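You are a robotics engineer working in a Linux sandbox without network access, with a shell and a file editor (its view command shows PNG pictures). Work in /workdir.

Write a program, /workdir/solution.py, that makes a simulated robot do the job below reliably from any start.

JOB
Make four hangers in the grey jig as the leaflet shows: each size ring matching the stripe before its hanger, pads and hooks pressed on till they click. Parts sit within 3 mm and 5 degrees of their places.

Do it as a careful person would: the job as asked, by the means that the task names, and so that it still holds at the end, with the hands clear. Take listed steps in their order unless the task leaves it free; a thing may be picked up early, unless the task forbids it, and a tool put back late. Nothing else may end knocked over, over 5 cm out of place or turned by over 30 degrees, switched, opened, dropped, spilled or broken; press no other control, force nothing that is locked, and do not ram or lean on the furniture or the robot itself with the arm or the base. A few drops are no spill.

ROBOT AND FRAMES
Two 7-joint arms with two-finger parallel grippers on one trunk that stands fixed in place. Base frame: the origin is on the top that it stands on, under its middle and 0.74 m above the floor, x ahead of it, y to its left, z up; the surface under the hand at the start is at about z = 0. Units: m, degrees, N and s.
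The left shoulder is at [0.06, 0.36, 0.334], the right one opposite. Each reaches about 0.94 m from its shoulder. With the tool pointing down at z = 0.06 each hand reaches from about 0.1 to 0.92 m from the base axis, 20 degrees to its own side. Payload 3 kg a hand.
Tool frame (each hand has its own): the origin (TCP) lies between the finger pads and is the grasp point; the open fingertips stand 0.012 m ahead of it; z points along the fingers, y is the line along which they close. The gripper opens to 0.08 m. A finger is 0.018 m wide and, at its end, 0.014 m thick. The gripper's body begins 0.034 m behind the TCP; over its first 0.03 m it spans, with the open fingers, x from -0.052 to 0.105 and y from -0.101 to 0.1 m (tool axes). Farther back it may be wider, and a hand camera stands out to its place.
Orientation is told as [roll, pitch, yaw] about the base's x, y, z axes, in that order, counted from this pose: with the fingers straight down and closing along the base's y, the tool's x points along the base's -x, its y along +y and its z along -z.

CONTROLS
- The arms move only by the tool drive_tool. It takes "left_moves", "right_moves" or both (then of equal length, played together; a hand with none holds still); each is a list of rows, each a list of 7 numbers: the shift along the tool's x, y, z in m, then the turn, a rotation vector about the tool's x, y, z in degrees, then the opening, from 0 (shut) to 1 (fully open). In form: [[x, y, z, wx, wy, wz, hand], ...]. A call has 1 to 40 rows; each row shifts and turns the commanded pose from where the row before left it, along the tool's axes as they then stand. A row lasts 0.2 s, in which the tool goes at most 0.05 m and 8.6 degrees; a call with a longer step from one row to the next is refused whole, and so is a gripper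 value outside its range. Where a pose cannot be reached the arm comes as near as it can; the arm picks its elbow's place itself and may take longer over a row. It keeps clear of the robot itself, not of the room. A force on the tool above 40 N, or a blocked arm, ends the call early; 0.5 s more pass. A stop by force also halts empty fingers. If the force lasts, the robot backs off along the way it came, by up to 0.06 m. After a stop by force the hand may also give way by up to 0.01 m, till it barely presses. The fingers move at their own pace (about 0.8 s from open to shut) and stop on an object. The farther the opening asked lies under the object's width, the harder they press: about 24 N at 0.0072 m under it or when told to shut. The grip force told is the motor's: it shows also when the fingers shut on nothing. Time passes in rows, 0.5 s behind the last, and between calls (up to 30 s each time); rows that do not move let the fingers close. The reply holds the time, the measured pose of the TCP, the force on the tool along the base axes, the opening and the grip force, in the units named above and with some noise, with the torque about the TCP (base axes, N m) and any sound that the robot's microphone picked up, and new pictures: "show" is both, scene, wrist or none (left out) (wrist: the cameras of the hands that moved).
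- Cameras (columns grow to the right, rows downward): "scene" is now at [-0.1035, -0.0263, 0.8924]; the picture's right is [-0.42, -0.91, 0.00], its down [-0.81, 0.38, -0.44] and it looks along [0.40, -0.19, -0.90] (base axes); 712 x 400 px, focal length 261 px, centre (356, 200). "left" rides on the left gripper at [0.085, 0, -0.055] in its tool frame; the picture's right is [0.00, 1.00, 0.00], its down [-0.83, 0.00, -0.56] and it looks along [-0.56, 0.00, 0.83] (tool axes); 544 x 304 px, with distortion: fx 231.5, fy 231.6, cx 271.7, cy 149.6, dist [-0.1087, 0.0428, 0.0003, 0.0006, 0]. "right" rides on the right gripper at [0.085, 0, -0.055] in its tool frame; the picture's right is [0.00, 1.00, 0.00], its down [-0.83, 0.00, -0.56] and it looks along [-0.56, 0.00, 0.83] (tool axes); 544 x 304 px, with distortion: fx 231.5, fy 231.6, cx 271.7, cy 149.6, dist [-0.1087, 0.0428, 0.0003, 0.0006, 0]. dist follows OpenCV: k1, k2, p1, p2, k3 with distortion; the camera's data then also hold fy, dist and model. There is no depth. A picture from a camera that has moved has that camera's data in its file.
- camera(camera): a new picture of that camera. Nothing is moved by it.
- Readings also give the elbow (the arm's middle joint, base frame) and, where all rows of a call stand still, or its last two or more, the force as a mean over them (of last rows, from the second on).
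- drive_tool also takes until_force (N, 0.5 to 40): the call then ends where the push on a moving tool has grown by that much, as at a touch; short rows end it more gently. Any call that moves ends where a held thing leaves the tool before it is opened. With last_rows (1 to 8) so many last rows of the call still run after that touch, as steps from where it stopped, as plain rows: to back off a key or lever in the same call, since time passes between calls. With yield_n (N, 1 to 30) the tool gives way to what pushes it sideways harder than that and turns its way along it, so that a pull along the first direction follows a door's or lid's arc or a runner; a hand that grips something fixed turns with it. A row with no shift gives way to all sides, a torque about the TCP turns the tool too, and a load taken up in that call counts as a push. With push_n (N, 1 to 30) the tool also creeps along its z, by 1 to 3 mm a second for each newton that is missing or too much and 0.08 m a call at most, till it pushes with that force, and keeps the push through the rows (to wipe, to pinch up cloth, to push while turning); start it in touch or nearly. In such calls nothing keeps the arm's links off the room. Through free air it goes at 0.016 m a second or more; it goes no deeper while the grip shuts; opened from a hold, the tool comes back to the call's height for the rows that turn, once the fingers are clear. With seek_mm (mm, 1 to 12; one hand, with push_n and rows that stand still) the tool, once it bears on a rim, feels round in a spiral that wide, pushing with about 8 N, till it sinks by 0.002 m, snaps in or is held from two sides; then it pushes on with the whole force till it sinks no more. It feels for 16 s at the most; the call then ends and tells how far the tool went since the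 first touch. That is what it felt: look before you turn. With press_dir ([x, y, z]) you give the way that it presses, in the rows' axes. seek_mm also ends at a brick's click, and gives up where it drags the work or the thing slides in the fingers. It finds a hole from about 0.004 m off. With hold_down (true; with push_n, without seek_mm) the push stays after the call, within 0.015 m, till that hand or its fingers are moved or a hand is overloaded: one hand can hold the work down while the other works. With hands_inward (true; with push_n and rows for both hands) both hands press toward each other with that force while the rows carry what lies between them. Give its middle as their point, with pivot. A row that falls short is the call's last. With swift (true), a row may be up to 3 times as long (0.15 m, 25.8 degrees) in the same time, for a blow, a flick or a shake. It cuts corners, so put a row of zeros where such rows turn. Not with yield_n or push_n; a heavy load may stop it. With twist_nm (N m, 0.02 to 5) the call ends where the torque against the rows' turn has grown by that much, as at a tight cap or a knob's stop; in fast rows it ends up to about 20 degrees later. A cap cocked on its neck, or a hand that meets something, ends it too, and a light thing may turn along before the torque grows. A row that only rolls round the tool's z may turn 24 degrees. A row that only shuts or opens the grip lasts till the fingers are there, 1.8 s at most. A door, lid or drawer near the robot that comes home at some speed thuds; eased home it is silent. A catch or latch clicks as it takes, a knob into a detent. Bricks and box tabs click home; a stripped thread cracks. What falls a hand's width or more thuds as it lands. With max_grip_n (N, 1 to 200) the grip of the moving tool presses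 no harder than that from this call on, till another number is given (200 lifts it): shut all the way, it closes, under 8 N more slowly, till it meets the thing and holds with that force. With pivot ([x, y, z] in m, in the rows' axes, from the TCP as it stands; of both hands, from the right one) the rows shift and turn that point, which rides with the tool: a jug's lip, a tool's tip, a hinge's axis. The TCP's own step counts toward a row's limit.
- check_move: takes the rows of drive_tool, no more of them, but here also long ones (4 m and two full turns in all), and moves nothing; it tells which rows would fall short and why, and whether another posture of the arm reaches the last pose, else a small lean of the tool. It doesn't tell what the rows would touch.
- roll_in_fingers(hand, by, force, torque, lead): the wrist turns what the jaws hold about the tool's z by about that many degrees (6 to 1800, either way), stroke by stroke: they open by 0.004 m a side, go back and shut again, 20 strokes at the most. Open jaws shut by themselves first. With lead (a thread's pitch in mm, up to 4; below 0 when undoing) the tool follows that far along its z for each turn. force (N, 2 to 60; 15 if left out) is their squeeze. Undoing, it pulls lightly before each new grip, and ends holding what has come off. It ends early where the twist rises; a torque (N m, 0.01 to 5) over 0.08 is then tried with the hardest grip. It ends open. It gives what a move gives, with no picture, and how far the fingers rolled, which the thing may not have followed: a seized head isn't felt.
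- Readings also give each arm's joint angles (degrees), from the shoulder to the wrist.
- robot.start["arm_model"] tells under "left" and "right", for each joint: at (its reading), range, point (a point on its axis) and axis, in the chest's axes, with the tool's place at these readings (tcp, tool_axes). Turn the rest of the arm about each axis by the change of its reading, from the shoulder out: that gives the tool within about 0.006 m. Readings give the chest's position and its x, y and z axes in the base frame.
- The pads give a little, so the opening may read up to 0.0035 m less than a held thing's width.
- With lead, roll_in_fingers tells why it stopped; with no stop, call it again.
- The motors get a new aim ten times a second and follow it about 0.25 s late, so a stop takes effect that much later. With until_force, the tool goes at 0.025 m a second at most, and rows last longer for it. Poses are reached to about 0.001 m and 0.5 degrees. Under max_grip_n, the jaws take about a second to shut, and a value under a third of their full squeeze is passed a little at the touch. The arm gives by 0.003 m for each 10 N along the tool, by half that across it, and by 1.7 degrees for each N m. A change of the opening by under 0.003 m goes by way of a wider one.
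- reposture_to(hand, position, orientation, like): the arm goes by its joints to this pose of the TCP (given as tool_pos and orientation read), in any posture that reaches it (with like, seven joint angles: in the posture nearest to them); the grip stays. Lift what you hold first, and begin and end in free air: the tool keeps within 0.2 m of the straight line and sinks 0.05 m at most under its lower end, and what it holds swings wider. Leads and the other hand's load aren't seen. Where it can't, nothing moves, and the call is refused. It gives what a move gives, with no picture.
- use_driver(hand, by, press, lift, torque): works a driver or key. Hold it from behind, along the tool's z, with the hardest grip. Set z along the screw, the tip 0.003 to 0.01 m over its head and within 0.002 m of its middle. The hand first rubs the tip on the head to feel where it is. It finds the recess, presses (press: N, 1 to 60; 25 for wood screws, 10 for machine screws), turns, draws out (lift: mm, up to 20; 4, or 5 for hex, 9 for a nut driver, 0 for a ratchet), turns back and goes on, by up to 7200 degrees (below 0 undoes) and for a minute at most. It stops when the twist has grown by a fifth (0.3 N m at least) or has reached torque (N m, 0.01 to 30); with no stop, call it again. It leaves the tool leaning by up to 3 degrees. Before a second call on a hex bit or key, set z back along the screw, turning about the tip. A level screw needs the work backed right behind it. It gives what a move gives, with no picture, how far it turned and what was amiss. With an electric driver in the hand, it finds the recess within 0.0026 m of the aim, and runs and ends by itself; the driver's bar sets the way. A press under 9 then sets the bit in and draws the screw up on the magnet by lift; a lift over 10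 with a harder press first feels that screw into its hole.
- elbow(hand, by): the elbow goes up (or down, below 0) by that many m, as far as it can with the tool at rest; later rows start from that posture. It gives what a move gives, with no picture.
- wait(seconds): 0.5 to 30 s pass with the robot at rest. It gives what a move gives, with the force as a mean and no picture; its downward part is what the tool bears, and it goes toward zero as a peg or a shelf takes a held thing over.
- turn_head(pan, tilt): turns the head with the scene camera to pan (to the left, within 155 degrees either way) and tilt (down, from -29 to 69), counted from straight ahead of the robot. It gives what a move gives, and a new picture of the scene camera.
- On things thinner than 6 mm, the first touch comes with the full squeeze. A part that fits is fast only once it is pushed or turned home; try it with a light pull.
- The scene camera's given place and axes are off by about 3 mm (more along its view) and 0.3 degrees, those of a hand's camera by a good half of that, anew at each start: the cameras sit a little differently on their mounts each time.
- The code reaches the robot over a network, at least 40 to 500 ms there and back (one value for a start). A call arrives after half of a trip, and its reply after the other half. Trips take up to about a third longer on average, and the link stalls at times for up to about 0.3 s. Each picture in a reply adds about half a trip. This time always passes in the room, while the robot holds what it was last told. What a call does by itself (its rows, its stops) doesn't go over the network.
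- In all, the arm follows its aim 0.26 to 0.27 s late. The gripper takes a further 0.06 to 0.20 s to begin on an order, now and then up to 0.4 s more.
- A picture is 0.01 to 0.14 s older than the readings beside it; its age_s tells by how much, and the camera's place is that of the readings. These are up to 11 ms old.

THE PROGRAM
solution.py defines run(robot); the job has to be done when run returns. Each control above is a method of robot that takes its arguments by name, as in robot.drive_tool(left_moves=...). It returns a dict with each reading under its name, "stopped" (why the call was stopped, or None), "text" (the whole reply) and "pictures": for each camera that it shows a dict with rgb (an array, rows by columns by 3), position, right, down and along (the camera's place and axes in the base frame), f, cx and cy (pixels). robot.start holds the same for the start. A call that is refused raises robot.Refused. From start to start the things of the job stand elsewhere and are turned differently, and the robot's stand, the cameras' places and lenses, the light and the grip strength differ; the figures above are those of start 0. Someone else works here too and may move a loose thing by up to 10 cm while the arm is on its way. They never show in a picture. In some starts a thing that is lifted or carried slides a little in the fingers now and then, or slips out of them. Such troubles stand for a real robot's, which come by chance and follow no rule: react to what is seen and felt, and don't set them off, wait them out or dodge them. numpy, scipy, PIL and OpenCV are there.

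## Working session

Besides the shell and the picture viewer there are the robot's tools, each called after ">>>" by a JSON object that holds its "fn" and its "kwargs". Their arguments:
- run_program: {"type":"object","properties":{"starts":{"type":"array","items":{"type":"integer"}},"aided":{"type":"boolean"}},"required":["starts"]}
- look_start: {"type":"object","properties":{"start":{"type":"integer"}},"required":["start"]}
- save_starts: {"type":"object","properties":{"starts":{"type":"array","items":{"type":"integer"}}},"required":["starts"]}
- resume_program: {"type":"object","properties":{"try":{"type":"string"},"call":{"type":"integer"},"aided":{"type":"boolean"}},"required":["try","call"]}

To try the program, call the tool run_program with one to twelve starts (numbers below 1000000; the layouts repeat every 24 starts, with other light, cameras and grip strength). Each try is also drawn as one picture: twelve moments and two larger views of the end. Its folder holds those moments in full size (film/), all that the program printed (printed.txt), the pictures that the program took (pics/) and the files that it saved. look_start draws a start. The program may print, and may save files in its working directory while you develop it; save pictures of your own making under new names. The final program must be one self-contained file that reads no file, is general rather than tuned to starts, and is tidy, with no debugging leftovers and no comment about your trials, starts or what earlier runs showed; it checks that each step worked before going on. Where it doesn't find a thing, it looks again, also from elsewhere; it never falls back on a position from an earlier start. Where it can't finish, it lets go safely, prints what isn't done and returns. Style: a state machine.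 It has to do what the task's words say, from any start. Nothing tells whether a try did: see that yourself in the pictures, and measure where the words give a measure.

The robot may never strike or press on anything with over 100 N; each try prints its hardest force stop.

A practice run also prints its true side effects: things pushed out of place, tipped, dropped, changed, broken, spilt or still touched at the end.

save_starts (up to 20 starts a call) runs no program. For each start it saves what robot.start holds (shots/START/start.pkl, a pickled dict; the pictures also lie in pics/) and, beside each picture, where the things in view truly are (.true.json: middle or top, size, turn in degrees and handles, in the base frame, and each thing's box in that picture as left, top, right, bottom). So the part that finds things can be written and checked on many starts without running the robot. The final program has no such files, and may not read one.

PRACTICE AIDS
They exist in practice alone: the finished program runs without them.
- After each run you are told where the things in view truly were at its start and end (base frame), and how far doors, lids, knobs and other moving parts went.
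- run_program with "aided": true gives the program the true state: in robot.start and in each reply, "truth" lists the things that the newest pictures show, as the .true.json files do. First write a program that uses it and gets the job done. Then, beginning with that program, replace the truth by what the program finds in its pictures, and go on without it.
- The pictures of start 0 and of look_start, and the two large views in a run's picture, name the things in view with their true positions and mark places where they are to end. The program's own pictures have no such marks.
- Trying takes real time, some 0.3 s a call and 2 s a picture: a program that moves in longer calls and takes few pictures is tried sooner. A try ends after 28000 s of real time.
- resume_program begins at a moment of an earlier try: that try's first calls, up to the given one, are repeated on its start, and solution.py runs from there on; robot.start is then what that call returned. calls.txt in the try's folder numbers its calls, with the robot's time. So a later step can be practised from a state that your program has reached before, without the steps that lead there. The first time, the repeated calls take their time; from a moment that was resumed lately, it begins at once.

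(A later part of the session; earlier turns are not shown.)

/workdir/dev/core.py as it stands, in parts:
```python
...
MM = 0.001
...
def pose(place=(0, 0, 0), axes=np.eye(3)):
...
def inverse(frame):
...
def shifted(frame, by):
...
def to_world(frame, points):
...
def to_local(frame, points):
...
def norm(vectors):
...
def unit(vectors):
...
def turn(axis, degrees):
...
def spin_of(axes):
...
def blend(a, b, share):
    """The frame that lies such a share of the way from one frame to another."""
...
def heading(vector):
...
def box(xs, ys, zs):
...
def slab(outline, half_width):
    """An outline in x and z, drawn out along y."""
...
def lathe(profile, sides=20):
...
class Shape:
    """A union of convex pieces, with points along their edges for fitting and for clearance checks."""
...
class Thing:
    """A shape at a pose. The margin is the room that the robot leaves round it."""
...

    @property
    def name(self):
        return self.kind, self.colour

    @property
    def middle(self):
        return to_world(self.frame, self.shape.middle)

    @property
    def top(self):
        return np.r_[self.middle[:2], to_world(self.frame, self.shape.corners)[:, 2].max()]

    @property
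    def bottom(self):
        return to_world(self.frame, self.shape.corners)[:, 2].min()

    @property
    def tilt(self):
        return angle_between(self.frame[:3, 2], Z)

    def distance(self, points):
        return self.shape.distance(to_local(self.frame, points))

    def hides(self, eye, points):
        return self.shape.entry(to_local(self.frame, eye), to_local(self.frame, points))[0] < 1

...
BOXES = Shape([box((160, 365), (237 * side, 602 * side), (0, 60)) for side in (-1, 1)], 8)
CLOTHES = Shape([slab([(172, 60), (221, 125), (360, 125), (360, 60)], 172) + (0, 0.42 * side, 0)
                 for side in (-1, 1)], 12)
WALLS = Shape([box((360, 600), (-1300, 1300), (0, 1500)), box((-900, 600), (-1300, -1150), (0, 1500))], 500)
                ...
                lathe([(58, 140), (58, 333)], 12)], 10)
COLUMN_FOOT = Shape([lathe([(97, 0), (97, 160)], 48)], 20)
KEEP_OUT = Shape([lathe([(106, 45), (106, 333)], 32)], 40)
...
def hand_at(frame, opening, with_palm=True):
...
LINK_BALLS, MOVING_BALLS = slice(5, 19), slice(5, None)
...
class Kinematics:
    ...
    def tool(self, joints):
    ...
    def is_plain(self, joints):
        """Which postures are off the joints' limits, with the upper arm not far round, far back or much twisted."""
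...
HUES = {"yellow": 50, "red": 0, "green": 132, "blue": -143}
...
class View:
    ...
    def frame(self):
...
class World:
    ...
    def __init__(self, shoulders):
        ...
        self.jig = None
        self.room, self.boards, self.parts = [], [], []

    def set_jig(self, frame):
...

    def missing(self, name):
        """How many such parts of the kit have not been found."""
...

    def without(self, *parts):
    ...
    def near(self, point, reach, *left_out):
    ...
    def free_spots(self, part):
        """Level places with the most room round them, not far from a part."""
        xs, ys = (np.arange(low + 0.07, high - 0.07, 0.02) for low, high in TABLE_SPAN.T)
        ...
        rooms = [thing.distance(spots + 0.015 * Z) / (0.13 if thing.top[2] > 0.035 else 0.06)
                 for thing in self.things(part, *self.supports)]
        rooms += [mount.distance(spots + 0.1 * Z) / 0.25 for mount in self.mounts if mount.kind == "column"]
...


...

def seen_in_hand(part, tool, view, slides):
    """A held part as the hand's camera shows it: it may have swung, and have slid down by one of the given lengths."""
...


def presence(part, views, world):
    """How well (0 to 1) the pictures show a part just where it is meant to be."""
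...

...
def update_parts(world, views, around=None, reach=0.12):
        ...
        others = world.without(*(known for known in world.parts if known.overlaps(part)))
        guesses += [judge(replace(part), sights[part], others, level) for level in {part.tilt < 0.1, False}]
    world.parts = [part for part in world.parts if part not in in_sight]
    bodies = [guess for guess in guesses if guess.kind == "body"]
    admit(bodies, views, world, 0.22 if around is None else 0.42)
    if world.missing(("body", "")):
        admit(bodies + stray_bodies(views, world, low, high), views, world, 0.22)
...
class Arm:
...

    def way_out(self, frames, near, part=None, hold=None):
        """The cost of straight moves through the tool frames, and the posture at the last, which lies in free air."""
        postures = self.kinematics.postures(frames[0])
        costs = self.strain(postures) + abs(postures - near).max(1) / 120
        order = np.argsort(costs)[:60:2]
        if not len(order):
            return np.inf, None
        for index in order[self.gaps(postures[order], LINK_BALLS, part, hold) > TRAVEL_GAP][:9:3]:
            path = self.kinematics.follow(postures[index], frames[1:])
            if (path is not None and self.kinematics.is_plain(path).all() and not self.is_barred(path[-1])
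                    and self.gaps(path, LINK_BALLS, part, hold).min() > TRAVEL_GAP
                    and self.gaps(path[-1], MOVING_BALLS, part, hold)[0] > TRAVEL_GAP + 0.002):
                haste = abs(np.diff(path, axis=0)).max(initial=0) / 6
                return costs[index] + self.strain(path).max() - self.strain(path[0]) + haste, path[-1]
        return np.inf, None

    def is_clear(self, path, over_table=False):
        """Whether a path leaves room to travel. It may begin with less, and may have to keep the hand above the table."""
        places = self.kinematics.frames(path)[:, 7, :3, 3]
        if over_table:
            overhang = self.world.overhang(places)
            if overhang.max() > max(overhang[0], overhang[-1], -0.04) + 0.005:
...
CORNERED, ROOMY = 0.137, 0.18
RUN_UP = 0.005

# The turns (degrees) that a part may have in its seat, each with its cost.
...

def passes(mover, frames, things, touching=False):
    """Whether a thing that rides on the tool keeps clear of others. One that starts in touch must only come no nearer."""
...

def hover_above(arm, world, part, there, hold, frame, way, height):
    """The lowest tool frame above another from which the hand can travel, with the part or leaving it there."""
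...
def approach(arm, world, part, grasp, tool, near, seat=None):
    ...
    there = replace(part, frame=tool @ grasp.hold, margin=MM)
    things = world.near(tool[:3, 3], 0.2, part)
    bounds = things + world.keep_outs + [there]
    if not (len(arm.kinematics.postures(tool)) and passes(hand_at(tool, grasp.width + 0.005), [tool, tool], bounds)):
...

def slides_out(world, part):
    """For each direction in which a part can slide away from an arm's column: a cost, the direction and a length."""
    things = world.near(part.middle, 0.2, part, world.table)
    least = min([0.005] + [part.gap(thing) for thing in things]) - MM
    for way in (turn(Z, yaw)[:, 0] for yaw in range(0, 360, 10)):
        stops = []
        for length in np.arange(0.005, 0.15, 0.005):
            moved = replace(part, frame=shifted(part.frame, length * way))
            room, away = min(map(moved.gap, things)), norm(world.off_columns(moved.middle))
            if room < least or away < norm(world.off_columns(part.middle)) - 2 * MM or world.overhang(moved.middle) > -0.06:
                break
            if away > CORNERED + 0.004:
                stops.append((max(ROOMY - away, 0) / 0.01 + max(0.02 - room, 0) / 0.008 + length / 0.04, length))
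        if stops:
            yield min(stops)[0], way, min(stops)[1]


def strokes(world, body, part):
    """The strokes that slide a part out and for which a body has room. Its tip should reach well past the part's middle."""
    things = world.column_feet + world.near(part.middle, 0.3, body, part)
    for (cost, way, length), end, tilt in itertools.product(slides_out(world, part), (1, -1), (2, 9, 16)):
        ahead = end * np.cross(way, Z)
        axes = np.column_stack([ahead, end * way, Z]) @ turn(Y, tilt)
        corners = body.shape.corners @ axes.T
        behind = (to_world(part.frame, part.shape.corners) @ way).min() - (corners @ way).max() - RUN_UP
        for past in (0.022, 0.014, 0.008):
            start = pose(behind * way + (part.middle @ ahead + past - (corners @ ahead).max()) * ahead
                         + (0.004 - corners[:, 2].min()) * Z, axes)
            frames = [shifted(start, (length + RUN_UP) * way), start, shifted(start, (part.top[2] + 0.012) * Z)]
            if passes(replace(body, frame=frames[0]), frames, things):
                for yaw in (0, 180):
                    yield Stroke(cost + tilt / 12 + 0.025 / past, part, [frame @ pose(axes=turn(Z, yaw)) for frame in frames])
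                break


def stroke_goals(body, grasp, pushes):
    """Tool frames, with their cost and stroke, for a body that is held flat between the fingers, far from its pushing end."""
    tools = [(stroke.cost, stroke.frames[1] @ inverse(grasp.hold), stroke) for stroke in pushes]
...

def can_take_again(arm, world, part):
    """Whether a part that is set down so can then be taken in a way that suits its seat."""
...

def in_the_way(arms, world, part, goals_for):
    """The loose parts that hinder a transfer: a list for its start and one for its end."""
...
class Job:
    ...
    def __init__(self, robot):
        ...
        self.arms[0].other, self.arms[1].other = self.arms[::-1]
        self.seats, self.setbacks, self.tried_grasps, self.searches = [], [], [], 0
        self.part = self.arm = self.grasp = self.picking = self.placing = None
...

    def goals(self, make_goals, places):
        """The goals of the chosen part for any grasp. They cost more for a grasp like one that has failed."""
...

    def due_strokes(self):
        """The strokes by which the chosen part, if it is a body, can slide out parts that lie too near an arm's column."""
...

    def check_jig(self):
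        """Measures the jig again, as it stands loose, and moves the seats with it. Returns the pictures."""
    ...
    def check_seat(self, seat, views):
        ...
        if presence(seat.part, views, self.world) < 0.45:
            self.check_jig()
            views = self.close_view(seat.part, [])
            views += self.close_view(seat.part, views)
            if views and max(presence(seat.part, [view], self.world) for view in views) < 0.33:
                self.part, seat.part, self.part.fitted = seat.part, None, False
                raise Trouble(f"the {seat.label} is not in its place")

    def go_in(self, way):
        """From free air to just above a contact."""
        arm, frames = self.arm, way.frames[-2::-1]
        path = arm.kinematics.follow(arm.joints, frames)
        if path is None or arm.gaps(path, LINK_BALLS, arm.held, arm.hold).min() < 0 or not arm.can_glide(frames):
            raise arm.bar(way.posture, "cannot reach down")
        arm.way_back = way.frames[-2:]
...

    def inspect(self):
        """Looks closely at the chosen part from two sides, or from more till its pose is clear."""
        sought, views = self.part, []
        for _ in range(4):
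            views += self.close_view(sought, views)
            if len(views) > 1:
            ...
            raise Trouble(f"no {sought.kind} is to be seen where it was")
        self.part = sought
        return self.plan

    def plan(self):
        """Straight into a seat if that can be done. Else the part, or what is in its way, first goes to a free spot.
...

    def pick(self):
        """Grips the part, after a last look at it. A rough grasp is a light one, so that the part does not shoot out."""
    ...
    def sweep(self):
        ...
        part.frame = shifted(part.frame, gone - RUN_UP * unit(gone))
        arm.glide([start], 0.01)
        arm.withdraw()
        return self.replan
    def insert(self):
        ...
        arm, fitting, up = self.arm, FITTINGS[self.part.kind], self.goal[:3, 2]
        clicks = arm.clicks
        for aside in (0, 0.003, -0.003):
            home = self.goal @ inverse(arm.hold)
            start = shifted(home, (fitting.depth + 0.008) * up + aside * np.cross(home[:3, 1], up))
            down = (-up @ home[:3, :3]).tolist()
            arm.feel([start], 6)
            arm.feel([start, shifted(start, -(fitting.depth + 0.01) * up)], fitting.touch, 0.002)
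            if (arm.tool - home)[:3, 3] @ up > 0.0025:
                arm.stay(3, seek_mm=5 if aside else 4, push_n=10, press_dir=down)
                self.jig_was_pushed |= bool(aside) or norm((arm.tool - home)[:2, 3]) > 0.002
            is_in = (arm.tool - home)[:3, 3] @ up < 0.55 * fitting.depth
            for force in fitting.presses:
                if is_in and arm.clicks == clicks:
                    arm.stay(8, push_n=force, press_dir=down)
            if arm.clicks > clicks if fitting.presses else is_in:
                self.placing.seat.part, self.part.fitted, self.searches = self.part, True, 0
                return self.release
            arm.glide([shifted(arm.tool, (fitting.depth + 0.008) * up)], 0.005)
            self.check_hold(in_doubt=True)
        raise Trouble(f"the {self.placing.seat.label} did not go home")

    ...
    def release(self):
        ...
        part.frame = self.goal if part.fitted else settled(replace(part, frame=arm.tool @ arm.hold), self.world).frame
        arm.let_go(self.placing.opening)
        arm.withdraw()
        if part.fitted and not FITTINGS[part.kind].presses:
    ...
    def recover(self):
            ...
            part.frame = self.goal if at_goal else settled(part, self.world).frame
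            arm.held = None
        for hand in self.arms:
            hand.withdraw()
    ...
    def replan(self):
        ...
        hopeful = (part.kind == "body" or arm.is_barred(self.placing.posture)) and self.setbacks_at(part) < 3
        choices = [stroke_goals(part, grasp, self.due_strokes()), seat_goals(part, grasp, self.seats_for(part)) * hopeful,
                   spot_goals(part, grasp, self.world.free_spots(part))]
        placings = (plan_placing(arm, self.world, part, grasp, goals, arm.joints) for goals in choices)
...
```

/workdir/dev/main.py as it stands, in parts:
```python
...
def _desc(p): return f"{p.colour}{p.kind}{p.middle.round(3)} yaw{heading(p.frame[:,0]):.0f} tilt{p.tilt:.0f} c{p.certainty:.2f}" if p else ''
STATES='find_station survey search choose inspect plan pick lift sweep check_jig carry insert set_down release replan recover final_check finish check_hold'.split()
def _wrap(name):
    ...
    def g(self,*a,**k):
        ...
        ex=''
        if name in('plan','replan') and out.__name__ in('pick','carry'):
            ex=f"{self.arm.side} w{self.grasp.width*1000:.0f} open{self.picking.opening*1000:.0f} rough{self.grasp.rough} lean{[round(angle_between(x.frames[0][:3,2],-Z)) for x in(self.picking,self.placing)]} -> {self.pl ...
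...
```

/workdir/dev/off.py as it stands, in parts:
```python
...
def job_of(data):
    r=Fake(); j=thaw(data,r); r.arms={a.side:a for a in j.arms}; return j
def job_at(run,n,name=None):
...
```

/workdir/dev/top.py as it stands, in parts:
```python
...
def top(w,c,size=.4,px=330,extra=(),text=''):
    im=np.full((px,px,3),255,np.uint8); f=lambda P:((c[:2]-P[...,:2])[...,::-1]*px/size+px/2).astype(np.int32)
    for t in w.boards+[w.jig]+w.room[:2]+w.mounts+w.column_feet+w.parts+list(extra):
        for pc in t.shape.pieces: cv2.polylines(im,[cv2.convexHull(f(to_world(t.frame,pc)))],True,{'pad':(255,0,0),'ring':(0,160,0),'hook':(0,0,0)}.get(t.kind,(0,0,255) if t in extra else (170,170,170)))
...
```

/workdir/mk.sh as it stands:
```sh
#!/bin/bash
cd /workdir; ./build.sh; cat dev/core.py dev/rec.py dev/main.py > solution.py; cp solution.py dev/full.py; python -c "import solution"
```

```bash
cd /workdir/dev && cat > q22.py <<'E'
import glob,re,collections,sys
C=collections.Counter()
for f in sorted(sum((glob.glob(f'/workdir/runs/{p}_*/log.txt') for p in sys.argv[1:]),[])):
    k=0
    for l in open(f):
        if l[0].isdigit(): n=l.split()[0]
        if 'seek_mm' in l: k+=1
        m=re.match(r'# (insert > release|TROUBLE insert).*?(body|pad|ring|hook)\[',l)
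        if m:
            C[m[2],m[1][0],k]+=1
            if k>1: print(f.split('/')[3],n,m[2],m[1],k)
            k=0
print(sorted(C.items()))
E
python q22.py 027 028 029 033; for r in 52 70; do grep -B4 "TROUBLE pick the .* arm cannot reach" ../runs/033_start$r/log.txt | cut -c1-200 | grep -v "^#" | grep "repos\|check"; done | head -24
```

```text
028_start19 737 hook insert > release 2
028_start20 277 pad insert > release 2
029_start47 74 body TROUBLE insert 3
029_start47 90 body TROUBLE insert 3
029_start47 106 body TROUBLE insert 3
029_start47 122 body TROUBLE insert 3
029_start47 138 body TROUBLE insert 3
029_start47 154 body TROUBLE insert 3
029_start47 170 body TROUBLE insert 3
029_start47 186 body TROUBLE insert 3
029_start47 202 body TROUBLE insert 3
029_start47 218 body TROUBLE insert 3
029_start47 234 body TROUBLE insert 3
029_start47 250 body TROUBLE insert 3
029_start47 266 body TROUBLE insert 3
029_start47 282 body TROUBLE insert 3
029_start47 298 body TROUBLE insert 3
029_start47 593 pad TROUBLE insert 3
029_start47 638 pad TROUBLE insert 3
029_start47 677 pad TROUBLE insert 3
029_start47 719 pad TROUBLE insert 3
033_start70 715 hook TROUBLE insert 3
[(('body', 'T', 3), 15), (('body', 'i', 0), 69), (('body', 'i', 1), 43), (('hook', 'T', 3), 1), (('hook', 'i', 0), 59), (('hook', 'i', 1), 14), (('hook', 'i', 2), 1), (('pad', 'T', 3), 4), (('pad', 'i', 0), 165), (('pad', 'i', 1), 49), (('pad', 'i', 2), 1), (('ring', 'i', 0), 69), (('ring', 'i', 1), 16)]
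324 repos r  648.2 [0.2364, -0.44, 0.102] [0.2, 35.1, -4.8] [0.0, 0.4, -0.1] 0.0559   off3 [-64, -13, 50, 170, 3, 53, -15]
372 repos r  761.1 [0.1961, -0.505, 0.1462] [-0.3, 35.2, -31.0] [0.4, 0.2, 0.3] 0.0596   off0 [-25, -18, -18, 168, -13, 65, -1]
379 repos r  777.7 [0.1963, -0.5047, 0.1524] [-0.1, 35.0, -31.2] [-0.1, 0.0, -0.2] 0.0215   off1 [-41, -19, -1, 168, -7, 66, -6]
503 repos l  996.8 [0.2357, 0.4818, 0.4388] [-0.1, 3.9, 34.8] [-0.5, -0.1, -0.2] 0.056   off1 [-36, -62, 0, 150, 0, 96, -1]
504 repos l  999.4 [0.4815, 0.468, 0.3434] [-54.8, -17.2, 43.6] [-0.8, -0.8, 0.2] 0.056   off0 [-9, -30, -17, 156, 69, 42, -41]
505 repos l  1002.0 [0.2634, 0.5144, 0.101] [0.0, -12.0, 72.3] [1.2, -0.9, 0.6] 0.056   off8 [11, 2, -25, 162, 135, -13, -78]
516 repos l  1028.3 [0.4246, 0.4028, 0.1111] [-13.7, 4.7, 26.0] [0.2, -1.0, 0.2] 0.0382   off18 [-1, -1, -7, 160, 35, 26, -14]
517 repos l  1031.7 [0.2633, 0.514, 0.1003] [0.0, -12.0, 123.6] [1.0, -0.4, 0.6] 0.0382   off2 [-46, 11, 30, 154, 139, -26, -34]
578 repos l  1167.9 [0.4598, 0.2425, 0.1227] [-20.5, 0.8, -6.8] [0.7, 0.4, -0.6] 0.0401   off2 [12, 3, 1, 151, 42, 31, -31]
579 repos l  1171.0 [0.3416, 0.4114, 0.1008] [0.1, -12.1, 62.5] [-0.4, -0.4, -0.7] 0.0401   off1 [-8, 8, 18, 155, 134, -20, -64]
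616 repos l  1241.5 [0.2275, 0.6104, 0.0663] [-24.0, 14.4, 102.4] [0.2, -0.6, -0.2] 0.0376   off1 [-54, 3, -6, 165, 81, 28, -32]
617 repos l  1243.8 [0.2636, 0.5137, 0.1012] [-0.1, -12.2, 93.5] [0.2, 0.2, -0.7] 0.0376   off10 [-28, 5, 15, 160, 133, -18, -55]
628 repos l  1266.3 [0.3612, 0.5447, 0.235] [-16.9, -5.9, 52.2] [0.1, 0.5, -0.9] 0.0376   off0 [-27, -31, -9, 168, 18, 34, 2]
629 repos l  1270.1 [0.2634, 0.5145, 0.1012] [-0.2, -12.1, 77.3] [-0.4, -0.6, 0.3] 0.0376   off4 [-2, 2, -13, 162, 133, -14, -72]
```

```bash
cd /workdir/dev && export OMP_NUM_THREADS=1 OPENBLAS_NUM_THREADS=1; sed -n 22,126p ../src/d_kin.py | grep -n "def follow" -A28; sed -n 22,126p ../src/d_kin.py | grep -n "def is_plain" -A8;  cat > q23.py <<'E'
from off import *
for run,n in (('033_start70',506),('033_start70',518),('033_start70',580),('033_start52',325),('033_start52',373),('033_start52',380)):
    j=job_at(run,n,'recover'); a=j.arm; K=a.kinematics; w=j.picking; fr=w.frames[-2::-1]
    print(run,n,a.joints.round(),w.posture.round())
    for q in (a.joints,w.posture):
        p=K.follow(q,fr); print('   ',None if p is None else (p[-1].round(),a.gaps(p,LINK_BALLS).min().round(3)))
E
python q23.py
```

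```text
77:    def follow(self, joints, goals):
78-        """The postures through which the least joint motion leads along straight lines through tool frames."""
79-        path = [joints]
80-        for goal in goals:
81-            start = self.tool(path[-1])
82-            shift, rotation = goal[:3, 3] - start[:3, 3], spin_of(goal[:3, :3] @ start[:3, :3].T)
83-            count = int(max(norm(shift) / 0.02, norm(rotation) / 0.1)) + 1
84-            for share in list(np.arange(1, count + 1) / count) + [1.0, 1.0]:
85-                path.append(self.step_toward(path[-1], blend(start, goal, share)))
86-            if norm(self.tool(path[-1])[:3, 3] - goal[:3, 3]) > 0.001:
87-                return None
88-        return np.array(path)
89-
90-    def step_toward(self, joints, aim):
91-        """The posture after the least joint motion toward a near tool frame. A joint halts at its limit."""
92-        frames = self.frames(joints)[0]
93-        axes, here = frames[:7, :3, 2], frames[7]
94-        jacobian = np.hstack([np.cross(axes, here[:3, 3] - frames[:7, :3, 3]), axes]).T
95-        error = np.concatenate([aim[:3, 3] - here[:3, 3], spin_of(aim[:3, :3] @ here[:3, :3].T)])
96-        for _ in range(2):
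97-            change = jacobian.T @ np.linalg.solve(jacobian @ jacobian.T + 1e-5 * np.eye(6), error)
98-            moved = joints + np.degrees(change) * self.sign
99-            halted = self.slack(moved) < np.minimum(self.slack(joints), 3)
100-            if not halted.any():
101-                break
102-            jacobian[:, halted.argmax()] = 0
103-        return moved
104-
105-
46:    def is_plain(self, joints):
47-        """Which postures are off the joints' limits, with the upper arm not far round, far back or much twisted."""
48-        return ((self.slack(joints).min(-1) > 2.5) & (joints[..., 0] < 130) & (joints[..., 1] > -70)
49-                & (abs(joints[..., 2]) < 78))
50-
51-    def postures(self, tool):
52-        """The plain postures that reach a tool frame, at small steps of the last joint."""
53-        last = np.radians(np.arange(self.low[6], self.high[6], 2.0) * self.sign[6] + self.zero[6])
54-        wrist = tool @ pose((0, 0, -HAND_LENGTH)) @ about_z(-last) @ inverse(JOINT_FRAMES[6])
033_start70 506 [ 10.   2. -25. 162. 135. -13. -78.] [ 18.   2. -33. 162. 137. -13. -80.]
    (array([ 42.,  33., -46., 162., 131.,  15., -56.]), np.float64(-0.0))
    (array([ 32.,  29., -40., 160., 137.,  10., -68.]), np.float64(0.009))
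033_start70 518 [-46.  11.  31. 154. 139. -26. -34.] [-48.  11.  32. 155. 138. -26. -33.]
    None
    None
033_start70 580 [ -8.   8.  18. 154. 134. -20. -64.] [ -7.   8.  17. 154. 135. -20. -64.]
    (array([ 75.,  37., -51., 161., 110.,  17., -17.]), np.float64(-0.001))
    (array([ 71.,  35., -48., 160., 111.,  14., -20.]), np.float64(0.01))
033_start52 325 [-64. -13.  50. 170.   3.  53. -15.] [-66. -14.  53. 170.   4.  53. -16.]
    (array([-69.,  17.,  36., 170., -43.,  38.,  17.]), np.float64(-0.014))
    (array([-75.,  18.,  41., 169., -46.,  40.,  19.]), np.float64(-0.019))
033_start52 373 [-25. -18. -18. 168. -13.  65.  -1.] [-25. -19. -18. 168. -13.  65.  -1.]
    None
    None
033_start52 380 [-41. -19.  -1. 168.  -7.  66.  -6.] [-42. -19.   0. 168.  -7.  65.  -6.]
    None
    None
```

```bash
cd /workdir/dev && export OMP_NUM_THREADS=1 OPENBLAS_NUM_THREADS=1; cat ed.py | head -20; cat > q24.py <<'E'
from off import *
from dataclasses import replace
run='033_start70'; j=job_at(run,680); p=j.part; w=j.world.without(p)
V=[view_at(run,n,j) for n in (674,676,678,680)]
for views in (V[:2],V[1:],):
  for sw in (-30,-20,-10,0,10,20):
    q=replace(p,frame=p.frame@pose(.05*Z,turn(Y,sw))@pose(-.05*Z)); q=judge(q,views,w,False); print(sw,q.middle,round(heading(q.frame[:,0])),round(q.tilt),round(q.certainty,2))
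E
python q24.py; sed -n 120,163p ../src/i_parts.py
```

```text
def sub(p,a,b):
    import glob
    p=glob.glob('/workdir/src/'+p+'*')[0] if len(p)==1 else '/workdir/'+p
    s=open(p).read(); assert s.count(a)==1,(p,s.count(a),a); open(p,'w').write(s.replace(a,b))
def block(p,a,b,new):
    """replaces from a up to (not including) b"""
    import glob
    p=glob.glob('/workdir/src/'+p+'*')[0] if len(p)==1 else '/workdir/'+p
    s=open(p).read(); i=s.index(a); k=s.index(b,i) if b else len(s); old=s[i:k]; open(p,'w').write(s[:i]+new+s[k:]); return old
-30 [ 0.196 -0.311  0.036] -180 17 0.36
-20 [ 0.198 -0.311  0.035] -177 0 0.31
-10 [ 0.201 -0.311  0.036] 178 8 0.42
0 [ 0.204 -0.311  0.036] 177 17 0.37
10 [ 0.206 -0.311  0.039] 176 24 0.31
20 [ 0.209 -0.313  0.04 ] 173 37 0.28
-30 [ 0.197 -0.311  0.036] 178 11 0.4
-20 [ 0.199 -0.31   0.035] -174 0 0.31
-10 [ 0.201 -0.311  0.036] 177 7 0.45
0 [ 0.204 -0.312  0.036] 176 18 0.39
10 [ 0.206 -0.311  0.039] 175 24 0.35
20 [ 0.209 -0.312  0.04 ] 173 38 0.29
def body_scores(frames, views, reach, count):
    """For many poses of a body, how well its outline runs along edges with something pale on their inner side."""
    directions, tables = outlines("body", count)
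    scores = 0
    for view in views:
        seen, height = (inverse(view.frame) @ frames).astype(np.float32), len(view.rgb)
        table = tables[(np.einsum("ni,nij->nj", seen[:, :3, 3], seen[:, :3, :3]) @ np.float32(directions.T)).argmin(1)]
        points = np.concatenate([table[:, 0], table[:, 0] - 0.006 * table[:, 1]], axis=1)
        pixels = view.pixels(*np.moveaxis(seen[:, :3, :3] @ points.transpose(0, 2, 1) + seen[:, :3, 3:], 1, 0))
        rim, inner = np.split(pixels, 2, axis=1)
        direction = np.round(np.arctan2(*(rim - inner).T[::-1]).T * 8 / np.pi) % 8
        rim[..., 1] = np.clip(rim[..., 1], 0, height - 1) + direction * height
        pale = np.nan_to_num(sample(looks(view, "body")[0], inner))
        scores += (sample(edge_nearness(view, reach), rim) * (0.2 + 0.8 * pale)).mean(1)
    return scores / len(views) / 1000


def likely_bodies(place, reach, views, known):
    """A random search, from coarse to fine, for the poses of a body that may have fallen anywhere round a place."""
    random, shape = np.random.default_rng(0), SHAPES["body"]
    frames = []
    for _ in range(20):
        angles = random.uniform((-125, 0, 0), (125, 0, 180), (10000, 3)) + random.normal(size=(10000, 3)) * 5 * Y
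        batch = np.tile(np.eye(4), (10000, 1, 1))
        batch[:, :3, :3] = Rotation.from_euler("xyz", angles, degrees=True).as_matrix()
        batch[:, :3, 3] = place + random.uniform(-reach, reach, (10000, 3)) - batch[:, :3, :3] @ shape.middle
        batch[:, 2, 3] = random.uniform(0, 0.02, 10000) - (batch[:, 2, :3] @ shape.corners.T).min(1)
        frames.extend(batch[np.argsort(-body_scores(batch, views, 9, 24))[:100]])
    frames = np.array(frames)
    scores = body_scores(frames, views, 9, 48)
    for keep, size in ((1200, 8), (600, 6), (300, 5), (150, 4), (80, 3), (60, 3), (40, 2), (30, 2)):
        marks = (frames[:, :3, :3] @ (PART_BALLS["body"][:, :3] - 0.005 * Z).T + frames[:, :3, 3:]).transpose(0, 2, 1)
        order = np.argsort(0.3 * sum((body.distance(marks) < 0.002).mean(1) for body in known) - scores)
        cells = np.hstack([marks[:, -1], marks[:, 0] + marks[:, -2], abs(marks[:, 0] - marks[:, -2])])[order] // 0.02
        parents = frames[order[np.sort(np.unique(cells, axis=0, return_index=True)[1])][:keep]]
        changes = scatter(np.tile(np.eye(4), (30 * len(parents), 1, 1)), 0.03 * Z, size * MM / 2,
                          size * np.array([0.86, 0.34, 0.34]), random)
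        changes[::30] = np.eye(4)
        brood = np.repeat(parents, 30, 0) @ changes
        scores = body_scores(brood, views, size, 48).reshape(-1, 30)
        frames, scores = brood[30 * np.arange(len(parents)) + scores.argmax(1)], scores.max(1)
    return list(frames[np.argsort(-scores)[:10]])
```

```bash
cd /workdir/dev && export OMP_NUM_THREADS=1 OPENBLAS_NUM_THREADS=1; cat > e1.py <<'E'
from ed import *
# shapes
sub('c','''COLUMN_FOOT = Shape([lathe([(97, 0), (97, 160)], 48)], 20)''','''COLUMN_GUARD = Shape([lathe([(99.2, 30), (99.2, 160)], 64)], 20)''')
sub('c','''CLOTHES = Shape([slab([(172, 60), (221, 125), (360, 125), (360, 60)], 172) + (0, 0.42 * side, 0)
                 for side in (-1, 1)], 12)''','''CLOTHES = Shape([slab([(172, 60), (221, 125), (360, 125), (360, 60)], 172) + (0, 0.42 * side, 0) for side in (-1, 1)]
                + [box((159, 172), (237 * side, 602 * side), (56, 60)) for side in (-1, 1)], 8)''')
sub('f','''    @property
    def column_feet(self):
        return [Thing("foot", COLUMN_FOOT, column.frame, 0.0025) for column in self.keep_outs]

''','''    @property
    def guards(self):
        return [Thing("guard", COLUMN_GUARD, column.frame, 0.0015) for column in self.keep_outs]

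''')
sub('f','''        self.room, self.boards, self.parts = [], [], []
''','''        self.room, self.boards, self.parts, self.reserved = [], [], [], []
''')
sub('f','''"""Level places with the most room round them, not far from a part."""''','''"""Level places with the most room round them, not far from a part and off the way that is reserved for another."""''')
sub('f','''for thing in self.things(part, *self.supports)]''','''for thing in self.things(part, *self.supports) + self.reserved]''')
# perception
block('i','def seen_in_hand','def presence','''def seen_in_hand(part, tool, view, slides, swings):
    """A held part as the hand's camera shows it. It may have slid down and swung by about one of the given amounts."""
    down = unit(tool[:3, 1] * tool[2, 1] - Z)
    about = pose(tool[:3, 3], np.column_stack([np.cross(tool[:3, 1], down), tool[:3, 1], down]))
    merits = {}
    for slide, swing in itertools.product(slides, swings):
        guess = replace(part, frame=about @ pose(slide * Z, turn(Y, swing)) @ inverse(about) @ part.frame)
        fit(guess, [view], reaches=(5, 3, 2, 1.5, 1), shift_mm=(0.5, 0.2, 0.5), turn_deg=(3, 2, 0.5), about=about)
        merits[guess] = edge_support(guess, [view], creases=True) - 0.04 * bool(slide) - 0.002 * abs(swing)
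    return max(merits, key=merits.get)


''')
sub('i','''for level in {part.tilt < 0.1, False}]
''','''for level in {part.tilt < 0.1, False}]
        if part.kind == "hook" and part.certainty < 0.55:
            swung = (part.frame @ pose(0.05 * Z, turn(Y, swing)) @ pose(-0.05 * Z) for swing in (-20, -10, 10, 20))
            guesses += [judge(replace(part, frame=frame), sights[part], others, False) for frame in swung]
''')
# arm
block('m','    def way_out','    def is_clear','''    def way_out(self, frames, near, part=None, hold=None):
        """The cost of straight moves out and back through tool frames, and the posture at the last, which is in free air."""
        postures = self.kinematics.postures(frames[0])
        costs = self.strain(postures) + abs(postures - near).max(1) / 120
        order = np.argsort(costs)[:60:2]
        if not len(order):
            return np.inf, None
        for index in order[self.gaps(postures[order], LINK_BALLS, part, hold) > TRAVEL_GAP][:12:3]:
            out = self.kinematics.follow(postures[index], frames[1:])
            if (out is None or not self.kinematics.is_plain(out).all() or self.is_barred(out[-1])
                    or self.gaps(out, LINK_BALLS, part, hold).min() < TRAVEL_GAP
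                    or self.gaps(out[-1], MOVING_BALLS, part, hold)[0] < TRAVEL_GAP + 0.002):
                continue
            back = self.kinematics.follow(out[-1], frames[-2::-1])
            if back is not None and self.gaps(back, LINK_BALLS, part, hold).min() > 0.8 * TRAVEL_GAP:
                path = np.vstack([out, back])
                haste = abs(np.diff(path, axis=0)).max() / 6
                return costs[index] + self.strain(path).max() - self.strain(path[0]) + haste, out[-1]
        return np.inf, None

''')
# planning
block('n','def passes','def hover_above','''def stops_along(mover, frames, step=0.012):
    """A thing that rides on the tool, at small steps along the tool's way, each with the length gone so far."""
    stops, gone = [], 0
    for a, b in zip(frames, frames[1:]):
        length = norm((b - a)[:3, 3]) + 0.1 * norm(spin_of(inverse(a) @ b))
        stops += [(gone + share * length, replace(mover, frame=blend(a, b, share) @ inverse(frames[0]) @ mover.frame))
                  for share in np.linspace(0, 1, int(length / step) + 2)]
        gone += length
    return stops


def passes(mover, frames, things, touching=False):
    """Whether a thing that rides on the tool keeps clear of others. One that starts in touch must only come no nearer."""
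    stops = stops_along(mover, frames)
    for thing in things:
        least, safe_till = None, -1
        for gone, moved in stops:
            if gone > safe_till:
                gap = moved.gap(thing)
                if least is None:
                    least = min(gap - 1.5 * MM, thing.margin) if touching else thing.margin
                if gap < least:
                    return False
                safe_till = gone + 0.7 * (gap - least)
    return True


''')
sub('n','''    things = world.near(tool[:3, 3], 0.2, part)
    bounds''','''    things = world.near(tool[:3, 3], 0.2, part) + world.guards
    bounds''')
block('n','def slides_out','def stroke_goals','''def slides_out(world, part):
    """For each direction in which a part can slide clear of an arm's column and of all else: a cost, it and a length."""
    things = world.near(part.middle, 0.2, part, world.table)
    first_gaps = np.array([part.gap(thing) for thing in things])
    for way in (turn(Z, yaw)[:, 0] for yaw in range(0, 360, 10)):
        stops = []
        for length in np.arange(0.005, 0.15, 0.005):
            moved = replace(part, frame=shifted(part.frame, length * way))
            gaps, away = np.array([moved.gap(thing) for thing in things]), norm(world.off_columns(moved.middle))
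            if ((gaps < np.minimum(first_gaps - MM + 0.2 * length, 0.005)).any() or world.overhang(moved.middle) > -0.06
                    or away < norm(world.off_columns(part.middle)) - 2 * MM):
                break
            if away > CORNERED + 0.004:
                stops.append((max(ROOMY - away, 0) / 0.01 + max(0.02 - gaps.min(), 0) / 0.008 + length / 0.04, length))
        if stops:
            yield min(stops)[0], way, min(stops)[1]


def strokes(world, body, part):
    """The strokes that slide a part out and for which a body has room. Its tip should reach well past the part's middle."""
    things = world.guards + world.near(part.middle, 0.3, body, part)
    for (cost, way, length), end, tilt in itertools.product(slides_out(world, part), (1, -1), (2, 9, 16)):
        ahead = end * np.cross(way, Z)
        axes = np.column_stack([ahead, end * way, Z]) @ turn(Y, tilt)
        corners = body.shape.corners @ axes.T
        behind = (to_world(part.frame, part.shape.corners) @ way).min() - (corners @ way).max() - RUN_UP
        for past in (0.022, 0.014, 0.008, 0.005, 0.0035):
            start = pose(behind * way + (part.middle @ ahead + past - (corners @ ahead).max()) * ahead
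                         + (0.003 - corners[:, 2].min()) * Z, axes)
            frames = [shifted(start, (length + RUN_UP) * way), start, shifted(start, (part.top[2] + 0.012) * Z - 0.01 * ahead)]
            if passes(replace(body, frame=frames[0]), frames, things):
                for yaw in (0, 180):
                    yield Stroke(cost + tilt / 12 + 0.03 / past, part, [frame @ pose(axes=turn(Z, yaw)) for frame in frames])
                break


''')
block('n','def in_the_way',None,'''def in_the_way(arms, world, part, goals_for, movable, ends=2):
    """The first of some movable parts that hinders a transfer, at both of its ends or only at its start; or None.

    The room that the transfer takes up there is reserved, so that nothing else is set down in it.
    """
    _, grasp, *ways = plan_transfer(arms, world.without(*movable), part, goals_for) or (None, None)
    for margin, way in itertools.product((0.002, 0.02, 0.05), ways[:ends]):
        riders = [(hand_at(way.frames[0], way.opening), way.frames), (replace(part, frame=way.frames[0] @ grasp.hold), way.frames)]
        riders += [(way.stroke.part, way.frames[1::-1])] if way.stroke else []
        for other in sorted(movable, key=lambda other: norm(other.middle - way.frames[0][:3, 3])):
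            if not all(passes(rider, frames, [replace(other, margin=margin)], rider.kind != "hand") for rider, frames in riders):
                world.reserved = [moved for rider, frames in riders for _, moved in stops_along(rider, frames, 0.04)]
                return other
    return None


''')
sub('n','''def stroke_goals(body, grasp, pushes):''','''def stroke_goals(body, grasp, pushes):''')
# job
block('z','    def due_strokes','    def check_jig','''    @property
    def cornered(self):
        """The parts that lie too near an arm's column, as far as the chosen part can be used to slide them out."""
        return [part for part in self.world.parts if self.part.kind == "body" and part.kind != "body"
                and norm(self.world.off_columns(part.middle)) < CORNERED and self.setbacks_at(part) < 3]

    def strokes_for(self, parts, world):
        return [stroke for part in parts for stroke in strokes(world, self.part, part)]

    def check_hold(self, has_failed=False):
        """Makes sure that the part is still in the fingers, and takes note if it has swung or slid there."""
        arm, part = self.arm, self.part
        part.frame = arm.tool @ arm.hold
        if arm.width < 0.002:
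            raise Trouble(f"the {part.kind} slipped out of the fingers")
        slid_far = arm.grip_has_changed
        in_doubt = has_failed or abs(arm.width - arm.held_width) > 0.00025
        if in_doubt or arm.width < 0.009:
            slides = np.arange(0, part.shape.radius / 3, 0.003) if in_doubt else [0]
            swings = np.arange(-3, 4) * (3 if part.kind == "body" else 6) if has_failed and part.kind != "pad" else [0]
            arm.take(part, inverse(arm.tool) @ seen_in_hand(part, arm.tool, arm.look(), slides, swings).frame)
        if slid_far:
            raise Trouble(f"the {part.kind} slid in the fingers")

''')
block('z','    def plan(self)','    def pick(self)','''    def plan_sweep(self):
        """On its way to the jig a body frees the parts that a hand could hardly get at. For the last, room is made."""
        arms, world, body, cornered = self.arms_for(self.part.middle), self.world, self.part, self.cornered
        if self.adopt(plan_transfer(arms, world, body, self.goals(stroke_goals, self.strokes_for(cornered, world)))):
            return self.pick
        movable = [part for part in world.loose_parts if part.kind != "body" and part not in cornered]
        stuck = [part for part in cornered if len(self.due_seats) == 1 and not can_take(arms, world.without(*movable), part)]
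        goals = self.goals(stroke_goals, self.strokes_for(stuck, world.without(*movable)))
        return self.inspect if self.turn_to(in_the_way(arms, world, body, goals, movable)) else self.plan

    def plan(self):
        """Straight into a seat if that can be done. Else the part, or what is in its way, first goes to a free spot."""
        arms, world, part = self.arms_for(self.part.middle), self.world, self.part
        movable = world.without(part).loose_parts
        for ends, goals in ((2, self.goals(seat_goals, self.seats_for(part))), (1, self.goals(spot_goals, world.free_spots(part)))):
            if self.adopt(plan_transfer(arms, world, part, goals)):
                return self.pick
            if self.turn_to(in_the_way(arms, world, part, goals, movable, ends)):
                return self.inspect
        raise Trouble(f"there is no way to take the {part.kind}")

''')
sub('z','''        self.part = sought
        return self.plan
''','''        self.part = sought
        return self.plan_sweep if self.cornered else self.plan
''')
sub('z','''    @property
    def cornered(self):''','''    def adopt(self, plan):
        """Takes on a plan for the chosen part's transfer, if there is one."""
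        if plan:
            self.arm, self.grasp, self.picking, self.placing = plan
        return bool(plan)

    def turn_to(self, hindrance):
        """Chooses a part that is in the chosen part's way in its stead, if there is one that may yet be moved."""
        if not hindrance or self.setbacks_at(hindrance) > 3:
            return False
        self.setbacks.append(self.part.middle)
        self.part = hindrance
        return True

    @property
    def cornered(self):''')
sub('z','stroke_goals(part, grasp, self.due_strokes()), seat_goals(part, grasp, self.seats_for(part)) * hopeful,\n                   spot','stroke_goals(part, grasp, self.strokes_for(self.cornered, self.world)),\n                   seat_goals(part, grasp, self.seats_for(part)) * hopeful, spot')
sub('f','''    def missing(self, name):''','''    @property
    def loose_parts(self):
        return [part for part in self.parts if not part.fitted]

    def missing(self, name):''')
sub('n','''def can_take_again(''','''def can_take(arms, world, part):
    """Whether a hand can take a part with a firm grasp."""
    return any(plan_picking(arm, world, part, grasp) for grasp in grasps(part) if not grasp.rough for arm in arms)


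def can_take_again(''')
block('z','        clicks = arm.clicks\n','        raise Trouble(f"the {self.placing.seat.label} did not go home")','''        clicks = arm.clicks
        for spiral in (4, 6):
            home = self.goal @ inverse(arm.hold)
            start = shifted(home, (fitting.depth + 0.008) * up)
            down = (-up @ home[:3, :3]).tolist()
            arm.feel([start], 6)
            arm.feel([start, shifted(home, -0.005 * up)], fitting.touch, 0.002)
            if (arm.tool - home)[:3, 3] @ up > 0.0025:
                arm.stay(3, seek_mm=spiral, push_n=10, press_dir=down)
                self.jig_was_pushed |= spiral > 4 or norm((arm.tool - home)[:2, 3]) > 0.002
            is_in = (arm.tool - home)[:3, 3] @ up < 0.55 * fitting.depth
            for force in fitting.presses:
                if is_in and arm.clicks == clicks and not arm.grip_has_changed:
                    arm.stay(8, push_n=force, press_dir=down)
            if arm.clicks > clicks if fitting.presses else is_in:
                self.placing.seat.part, self.part.fitted, self.searches, self.world.reserved = self.part, True, 0, []
                return self.release
            arm.glide([shifted(arm.tool, (fitting.depth + 0.008) * up)], 0.005)
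            self.check_hold(has_failed=True)
''')
sub('z','''            arm.held = None
        for hand''','''            arm.let_go(self.placing.opening)
        for hand''')
sub('dev/main.py',"inspect plan pick","inspect plan_sweep plan pick")
sub('dev/main.py',"if name in('plan','replan')","if name in('plan','plan_sweep','replan')")
sub('dev/top.py',"w.column_feet","w.guards")
sub('dev/off.py',"r.arms={a.side:a for a in j.arms}; return j","r.arms={a.side:a for a in j.arms}; j.world.__dict__.setdefault('reserved',[]); return j")
E
python e1.py; cd ..; ./mk.sh; cd dev; cat > q15.py <<'E'
from off import *
from dataclasses import replace
R='027_start0 028_start2 033_start52 027_start5 033_start54 033_start55 033_start58 029_start35 022_start12 029_start37 029_start38 022_start16 033_start65 033_start66 028_start19 033_start68 033_start69 033_start70 033_start71'.split()
R=R[int(sys.argv[1])::2] if sys.argv[1] in '01' else sys.argv[1:]
for run in R:
    print(run,end=': '); j=job_of([s for s in states(run) if s[1]=='choose'][0][2]); w=j.world; j.searches=0; j.seats=leaflet_seats(w.jig.frame,list(HUES)); j.setbacks=[]; j.tried_grasps=[]; T=time.process_time()
    for k in range(9):
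        if j.due_seats[0].name[0]!='body': break
        j.choose(); s=j.inspect
        try:
            while s.__name__!='pick':
                s=(j.plan_sweep if j.cornered else j.plan) if s.__name__=='inspect' else s()
        except Trouble: print('NOPLAN'); break
        a=j.arm; a.held,a.hold=j.part,j.grasp.hold; a.width=a.held_width=.012
        while j.placing.stroke:
            way=j.placing; p=way.stroke.part; r0=norm(w.off_columns(p.middle)); s=(way.frames[0]-way.frames[1])[:3,3]
            b=replace(j.part,frame=way.stroke.frames[1]); past=.13-abs(to_local(b.frame,p.middle*(1,1,0)+.008*Z)[0]); p.frame=shifted(p.frame,s-.005*unit(s))
            print(f'[{k}{a.side[0]} {p.kind}{r0*1e3:.0f}>{norm(w.off_columns(p.middle))*1e3:.0f} L{norm(s)*1e3:.0f} t{b.tilt:.0f} past{past*1e3:.0f}]',end=' ',flush=True)
            a.joints=way.posture; a.tool=way.frames[-1]; j.replan()
        j.part.frame=j.goal; a.held=None; a.joints=PARKED.copy()
        if j.placing.seat: j.placing.seat.part=j.part; j.part.fitted=True
        else: print('STAGE',j.part.kind,j.grasp.point[:2],j.part.middle[:2],end=' '); j.part.frame=settled(j.part,w).frame
    print('LEFT',[(p.kind,round(1e3*norm(w.off_columns(p.middle))),can_take(j.arms,w.without(*w.without(p).loose_parts),p)) for p in w.parts if norm(w.off_columns(p.middle))<CORNERED],round(time.process_time()-T))
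E
(python q15.py 0 > o0 & python q15.py 1 > o1; wait; cat o0 o1)
```

```text
027_start0: [0r pad134>143 L25 t2 past21] [1l pad131>141 L25 t9 past19] LEFT [] 8
033_start52: STAGE hook [ 0.178 -0.494] [ 0.02 -0.67] STAGE pad [ 0.29 -0.51] [ 0.18 -0.13] STAGE pad [ 0.198 -0.437] [ 0.26 -0.37] [6r pad121>144 L60 t2 past13] STAGE body [0.302 0.096] [0.32 0.15] LEFT [] 39
033_start54: [0l pad110>175 L140 t9 past6] [1l ring109>148 L90 t9 past6] LEFT [] 7
033_start58: [0r pad116>167 L80 t2 past3] STAGE pad [ 0.16  -0.245] [ 0.16 -0.13] [4l pad124>179 L110 t9 past19] LEFT [] 9
022_start12: [0l pad127>175 L100 t9 past19] [0l hook120>143 L35 t9 past1] LEFT [] 8
029_start38: [0r ring133>142 L15 t2 past21] [2r pad128>158 L45 t9 past6] LEFT [] 14
033_start65: [0l ring102>153 L115 t2 past3] LEFT [] 5
028_start19: [0l pad117>143 L65 t9 past12] LEFT [] 2
033_start69: [0l pad132>161 L40 t9 past12] [1l ring115>173 L150 t16 past4] LEFT [] 8
033_start71: [0l ring111>154 L105 t16 past4] LEFT [] 6
028_start2: STAGE hook [ 0.277 -0.375] [ 0.041 -0.689] STAGE hook [ 0.204 -0.373] [ 0.34  -0.529] LEFT [] 27
027_start5: [0l ring120>181 L130 t16 past10] STAGE pad [ 0.184 -0.439] [ 0.28 -0.21] [4r hook128>173 L105 t2 past21] LEFT [] 11
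033_start55: [1l ring113>168 L150 t16 past4] LEFT [] 8
029_start35: [0l ring110>164 L110 t2 past7] LEFT [] 5
029_start37: [0l ring118>181 L125 t9 past12] LEFT [] 6
022_start16: [0l hook132>158 L75 t9 past19] [0l ring135>142 L20 t2 past21] LEFT [] 8
033_start66: LEFT [] 4
033_start68: [0l ring121>179 L135 t9 past19] LEFT [] 8
033_start70: [1l pad121>146 L55 t16 past10] [2l hook129>158 L40 t16 past-0] LEFT [('hook', 127, True)] 12
```

```bash
cd /workdir/dev && export OMP_NUM_THREADS=1 OPENBLAS_NUM_THREADS=1; cat > e2.py <<'E'
from ed import *
sub('n','''def strokes(world, body, part):
    """The strokes that slide a part out and for which a body has room. Its tip should reach well past the part's middle."""''',
'''def strokes(world, body, part, reaches):
    """The strokes that slide a part out and for which a body has room. Its tip reaches so far past the part's middle."""''')
sub('n','''        for past in (0.022, 0.014, 0.008, 0.005, 0.0035):
            start = pose(behind * way + (part.middle @ ahead + past - (corners @ ahead).max()) * ahead''','''        for past in reaches:
            start = pose(behind * way + ((part.middle - axes @ BODY_TIP) @ ahead + past) * ahead''')
sub('n','''RUN_UP = 0.005
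''','''RUN_UP, BODY_TIP = 0.005, np.array([0.13, 0, 0.004])
FULL_REACHES, SHORT_REACHES = (0.022, 0.014, 0.01, 0.007), (0.005, 0.0035)
''')
sub('z','''    def strokes_for(self, parts, world):
        return [stroke for part in parts for stroke in strokes(world, self.part, part)]
''','''    @property
    def stuck(self):
        """The cornered parts that no hand could take firmly, even with nothing in its way."""
        return [part for part in self.cornered if not can_take(self.arms, self.world.without(*self.world.loose_parts), part)]

    def strokes_for(self, parts, world, reaches=FULL_REACHES):
        return [stroke for part in parts for stroke in strokes(world, self.part, part, reaches)]
''')
block('z','    def plan_sweep','    def plan(self)','''    def plan_sweep(self):
        """On its way to the jig a body frees the parts that a hand could hardly get at. For the last, room is made."""
        arms, world, body = self.arms_for(self.part.middle), self.world, self.part
        movable = [part for part in world.loose_parts if part.kind != "body" and part not in self.cornered]
        stuck = self.stuck if len(self.due_seats) == 1 else []
        for parts, reaches in ((self.cornered, FULL_REACHES), (stuck, SHORT_REACHES)):
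            if self.adopt(plan_transfer(arms, world, body, self.goals(stroke_goals, self.strokes_for(parts, world, reaches)))):
                return self.pick
            goals = self.goals(stroke_goals, self.strokes_for(stuck, world.without(*movable), reaches))
            if self.turn_to(in_the_way(arms, world, body, goals, movable)):
                return self.inspect
        return self.plan

''')
old=block('z','    def inspect(self)','    def plan_sweep','''    def inspect(self):
        self.part = self.examine(self.part)
        return self.plan_sweep if self.cornered else self.plan

''')
sub('z','''    def goals(self, make_goals''','''    def examine(self, sought):
        """Looks closely at a part from two sides, or from more till its pose is clear. Returns it as it is seen."""
        views = []
'''+old[old.index('        for _ in range(4):'):old.index('        self.part = sought')]+'''        return sought

    def goals(self, make_goals''')
sub('z','''        arm.glide([start], 0.01)
''','''        self.swept.append(part)
        arm.glide([start], 0.01)
''')
sub('z','''        self.seats, self.setbacks, self.tried_grasps, self.searches = [], [], [], 0''','''        self.seats, self.setbacks, self.tried_grasps, self.swept, self.searches = [], [], [], [], 0''')
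sub('z','''            self.check_jig()
        return self.choose
''','''            self.check_jig()
        return self.check_sweeps if self.swept and part.fitted else self.choose

    def check_sweeps(self):
        """Looks where the swept parts have got to. If one is stuck yet, the last body comes out of the jig again."""
        while self.swept:
            with suppress(Trouble):
                self.examine(self.swept.pop())
        if not self.seats_for(self.part) and self.stuck:
            self.placing.seat.part, self.part.fitted = None, False
            return self.plan_sweep
        return self.choose
''')
sub('dev/main.py',"release replan","release check_sweeps replan")
sub('dev/off.py',"j.world.__dict__","j.__dict__.setdefault('swept',[]); j.world.__dict__")
sub('dev/q15.py',"past{past*1e3:.0f}]","past{past*1e3:.0f} s{j.grasp.slant:.0f}]")
E
python e2.py; cd ..; ./mk.sh; cd dev; (python q15.py 0 > o0 & python q15.py 1 > o1; wait; cat o0 o1)
```

```text
027_start0: [0r pad134>143 L25 t2 past22 s12] [1l pad131>144 L25 t9 past14 s12] LEFT [] 8
033_start52: STAGE hook [ 0.178 -0.494] [ 0.02 -0.65] STAGE pad [ 0.198 -0.437] [ 0.18 -0.13] [5r pad121>180 L125 t9 past14 s24] LEFT [] 34
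033_start54: [0l pad110>175 L140 t9 past7 s12] [1l ring109>148 L90 t2 past7 s12] LEFT [] 7
033_start58: STAGE pad [ 0.16  -0.245] [ 0.18 -0.11] [4l pad124>179 L110 t9 past14 s0] LEFT [('pad', 116, False)] 12
022_start12: [0l pad127>179 L125 t9 past22 s24] [1r hook120>143 L60 t2 past14 s24] LEFT [] 12
029_start38: [0r ring133>142 L15 t2 past22 s12] [2r pad128>158 L45 t9 past7 s24] LEFT [] 14
033_start65: LEFT [('ring', 102, False)] 9
028_start19: [0r pad117>143 L95 t9 past14 s24] LEFT [] 2
033_start69: [0l pad132>157 L40 t9 past14 s12] [1l ring115>173 L150 t16 past7 s31] LEFT [] 7
033_start71: [3r ring111>144 L110 t16 past5 s12] LEFT [] 25
028_start2: STAGE hook [ 0.277 -0.375] [ 0.041 -0.689] STAGE hook [ 0.381 -0.33 ] [ 0.16  -0.129] STAGE hook [ 0.204 -0.373] [ 0.14  -0.629] LEFT [] 57
027_start5: [0l ring120>181 L130 t16 past14 s31] STAGE pad [ 0.184 -0.439] [ 0.28 -0.21] [4r hook128>173 L105 t2 past22 s12] LEFT [] 12
033_start55: [1l ring113>168 L150 t16 past7 s31] LEFT [] 8
029_start35: [0l ring110>155 L115 t2 past10 s24] LEFT [] 5
029_start37: [0l ring118>181 L125 t9 past14 s24] LEFT [] 6
022_start16: [0l hook132>158 L75 t9 past22 s12] [0l ring135>142 L20 t2 past22 s12] LEFT [] 8
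033_start66: LEFT [] 5
033_start68: [0l ring121>182 L120 t9 past14 s24] LEFT [] 8
033_start70: [1l pad121>146 L55 t16 past10 s12] LEFT [('hook', 129, True), ('hook', 127, True)] 11
```

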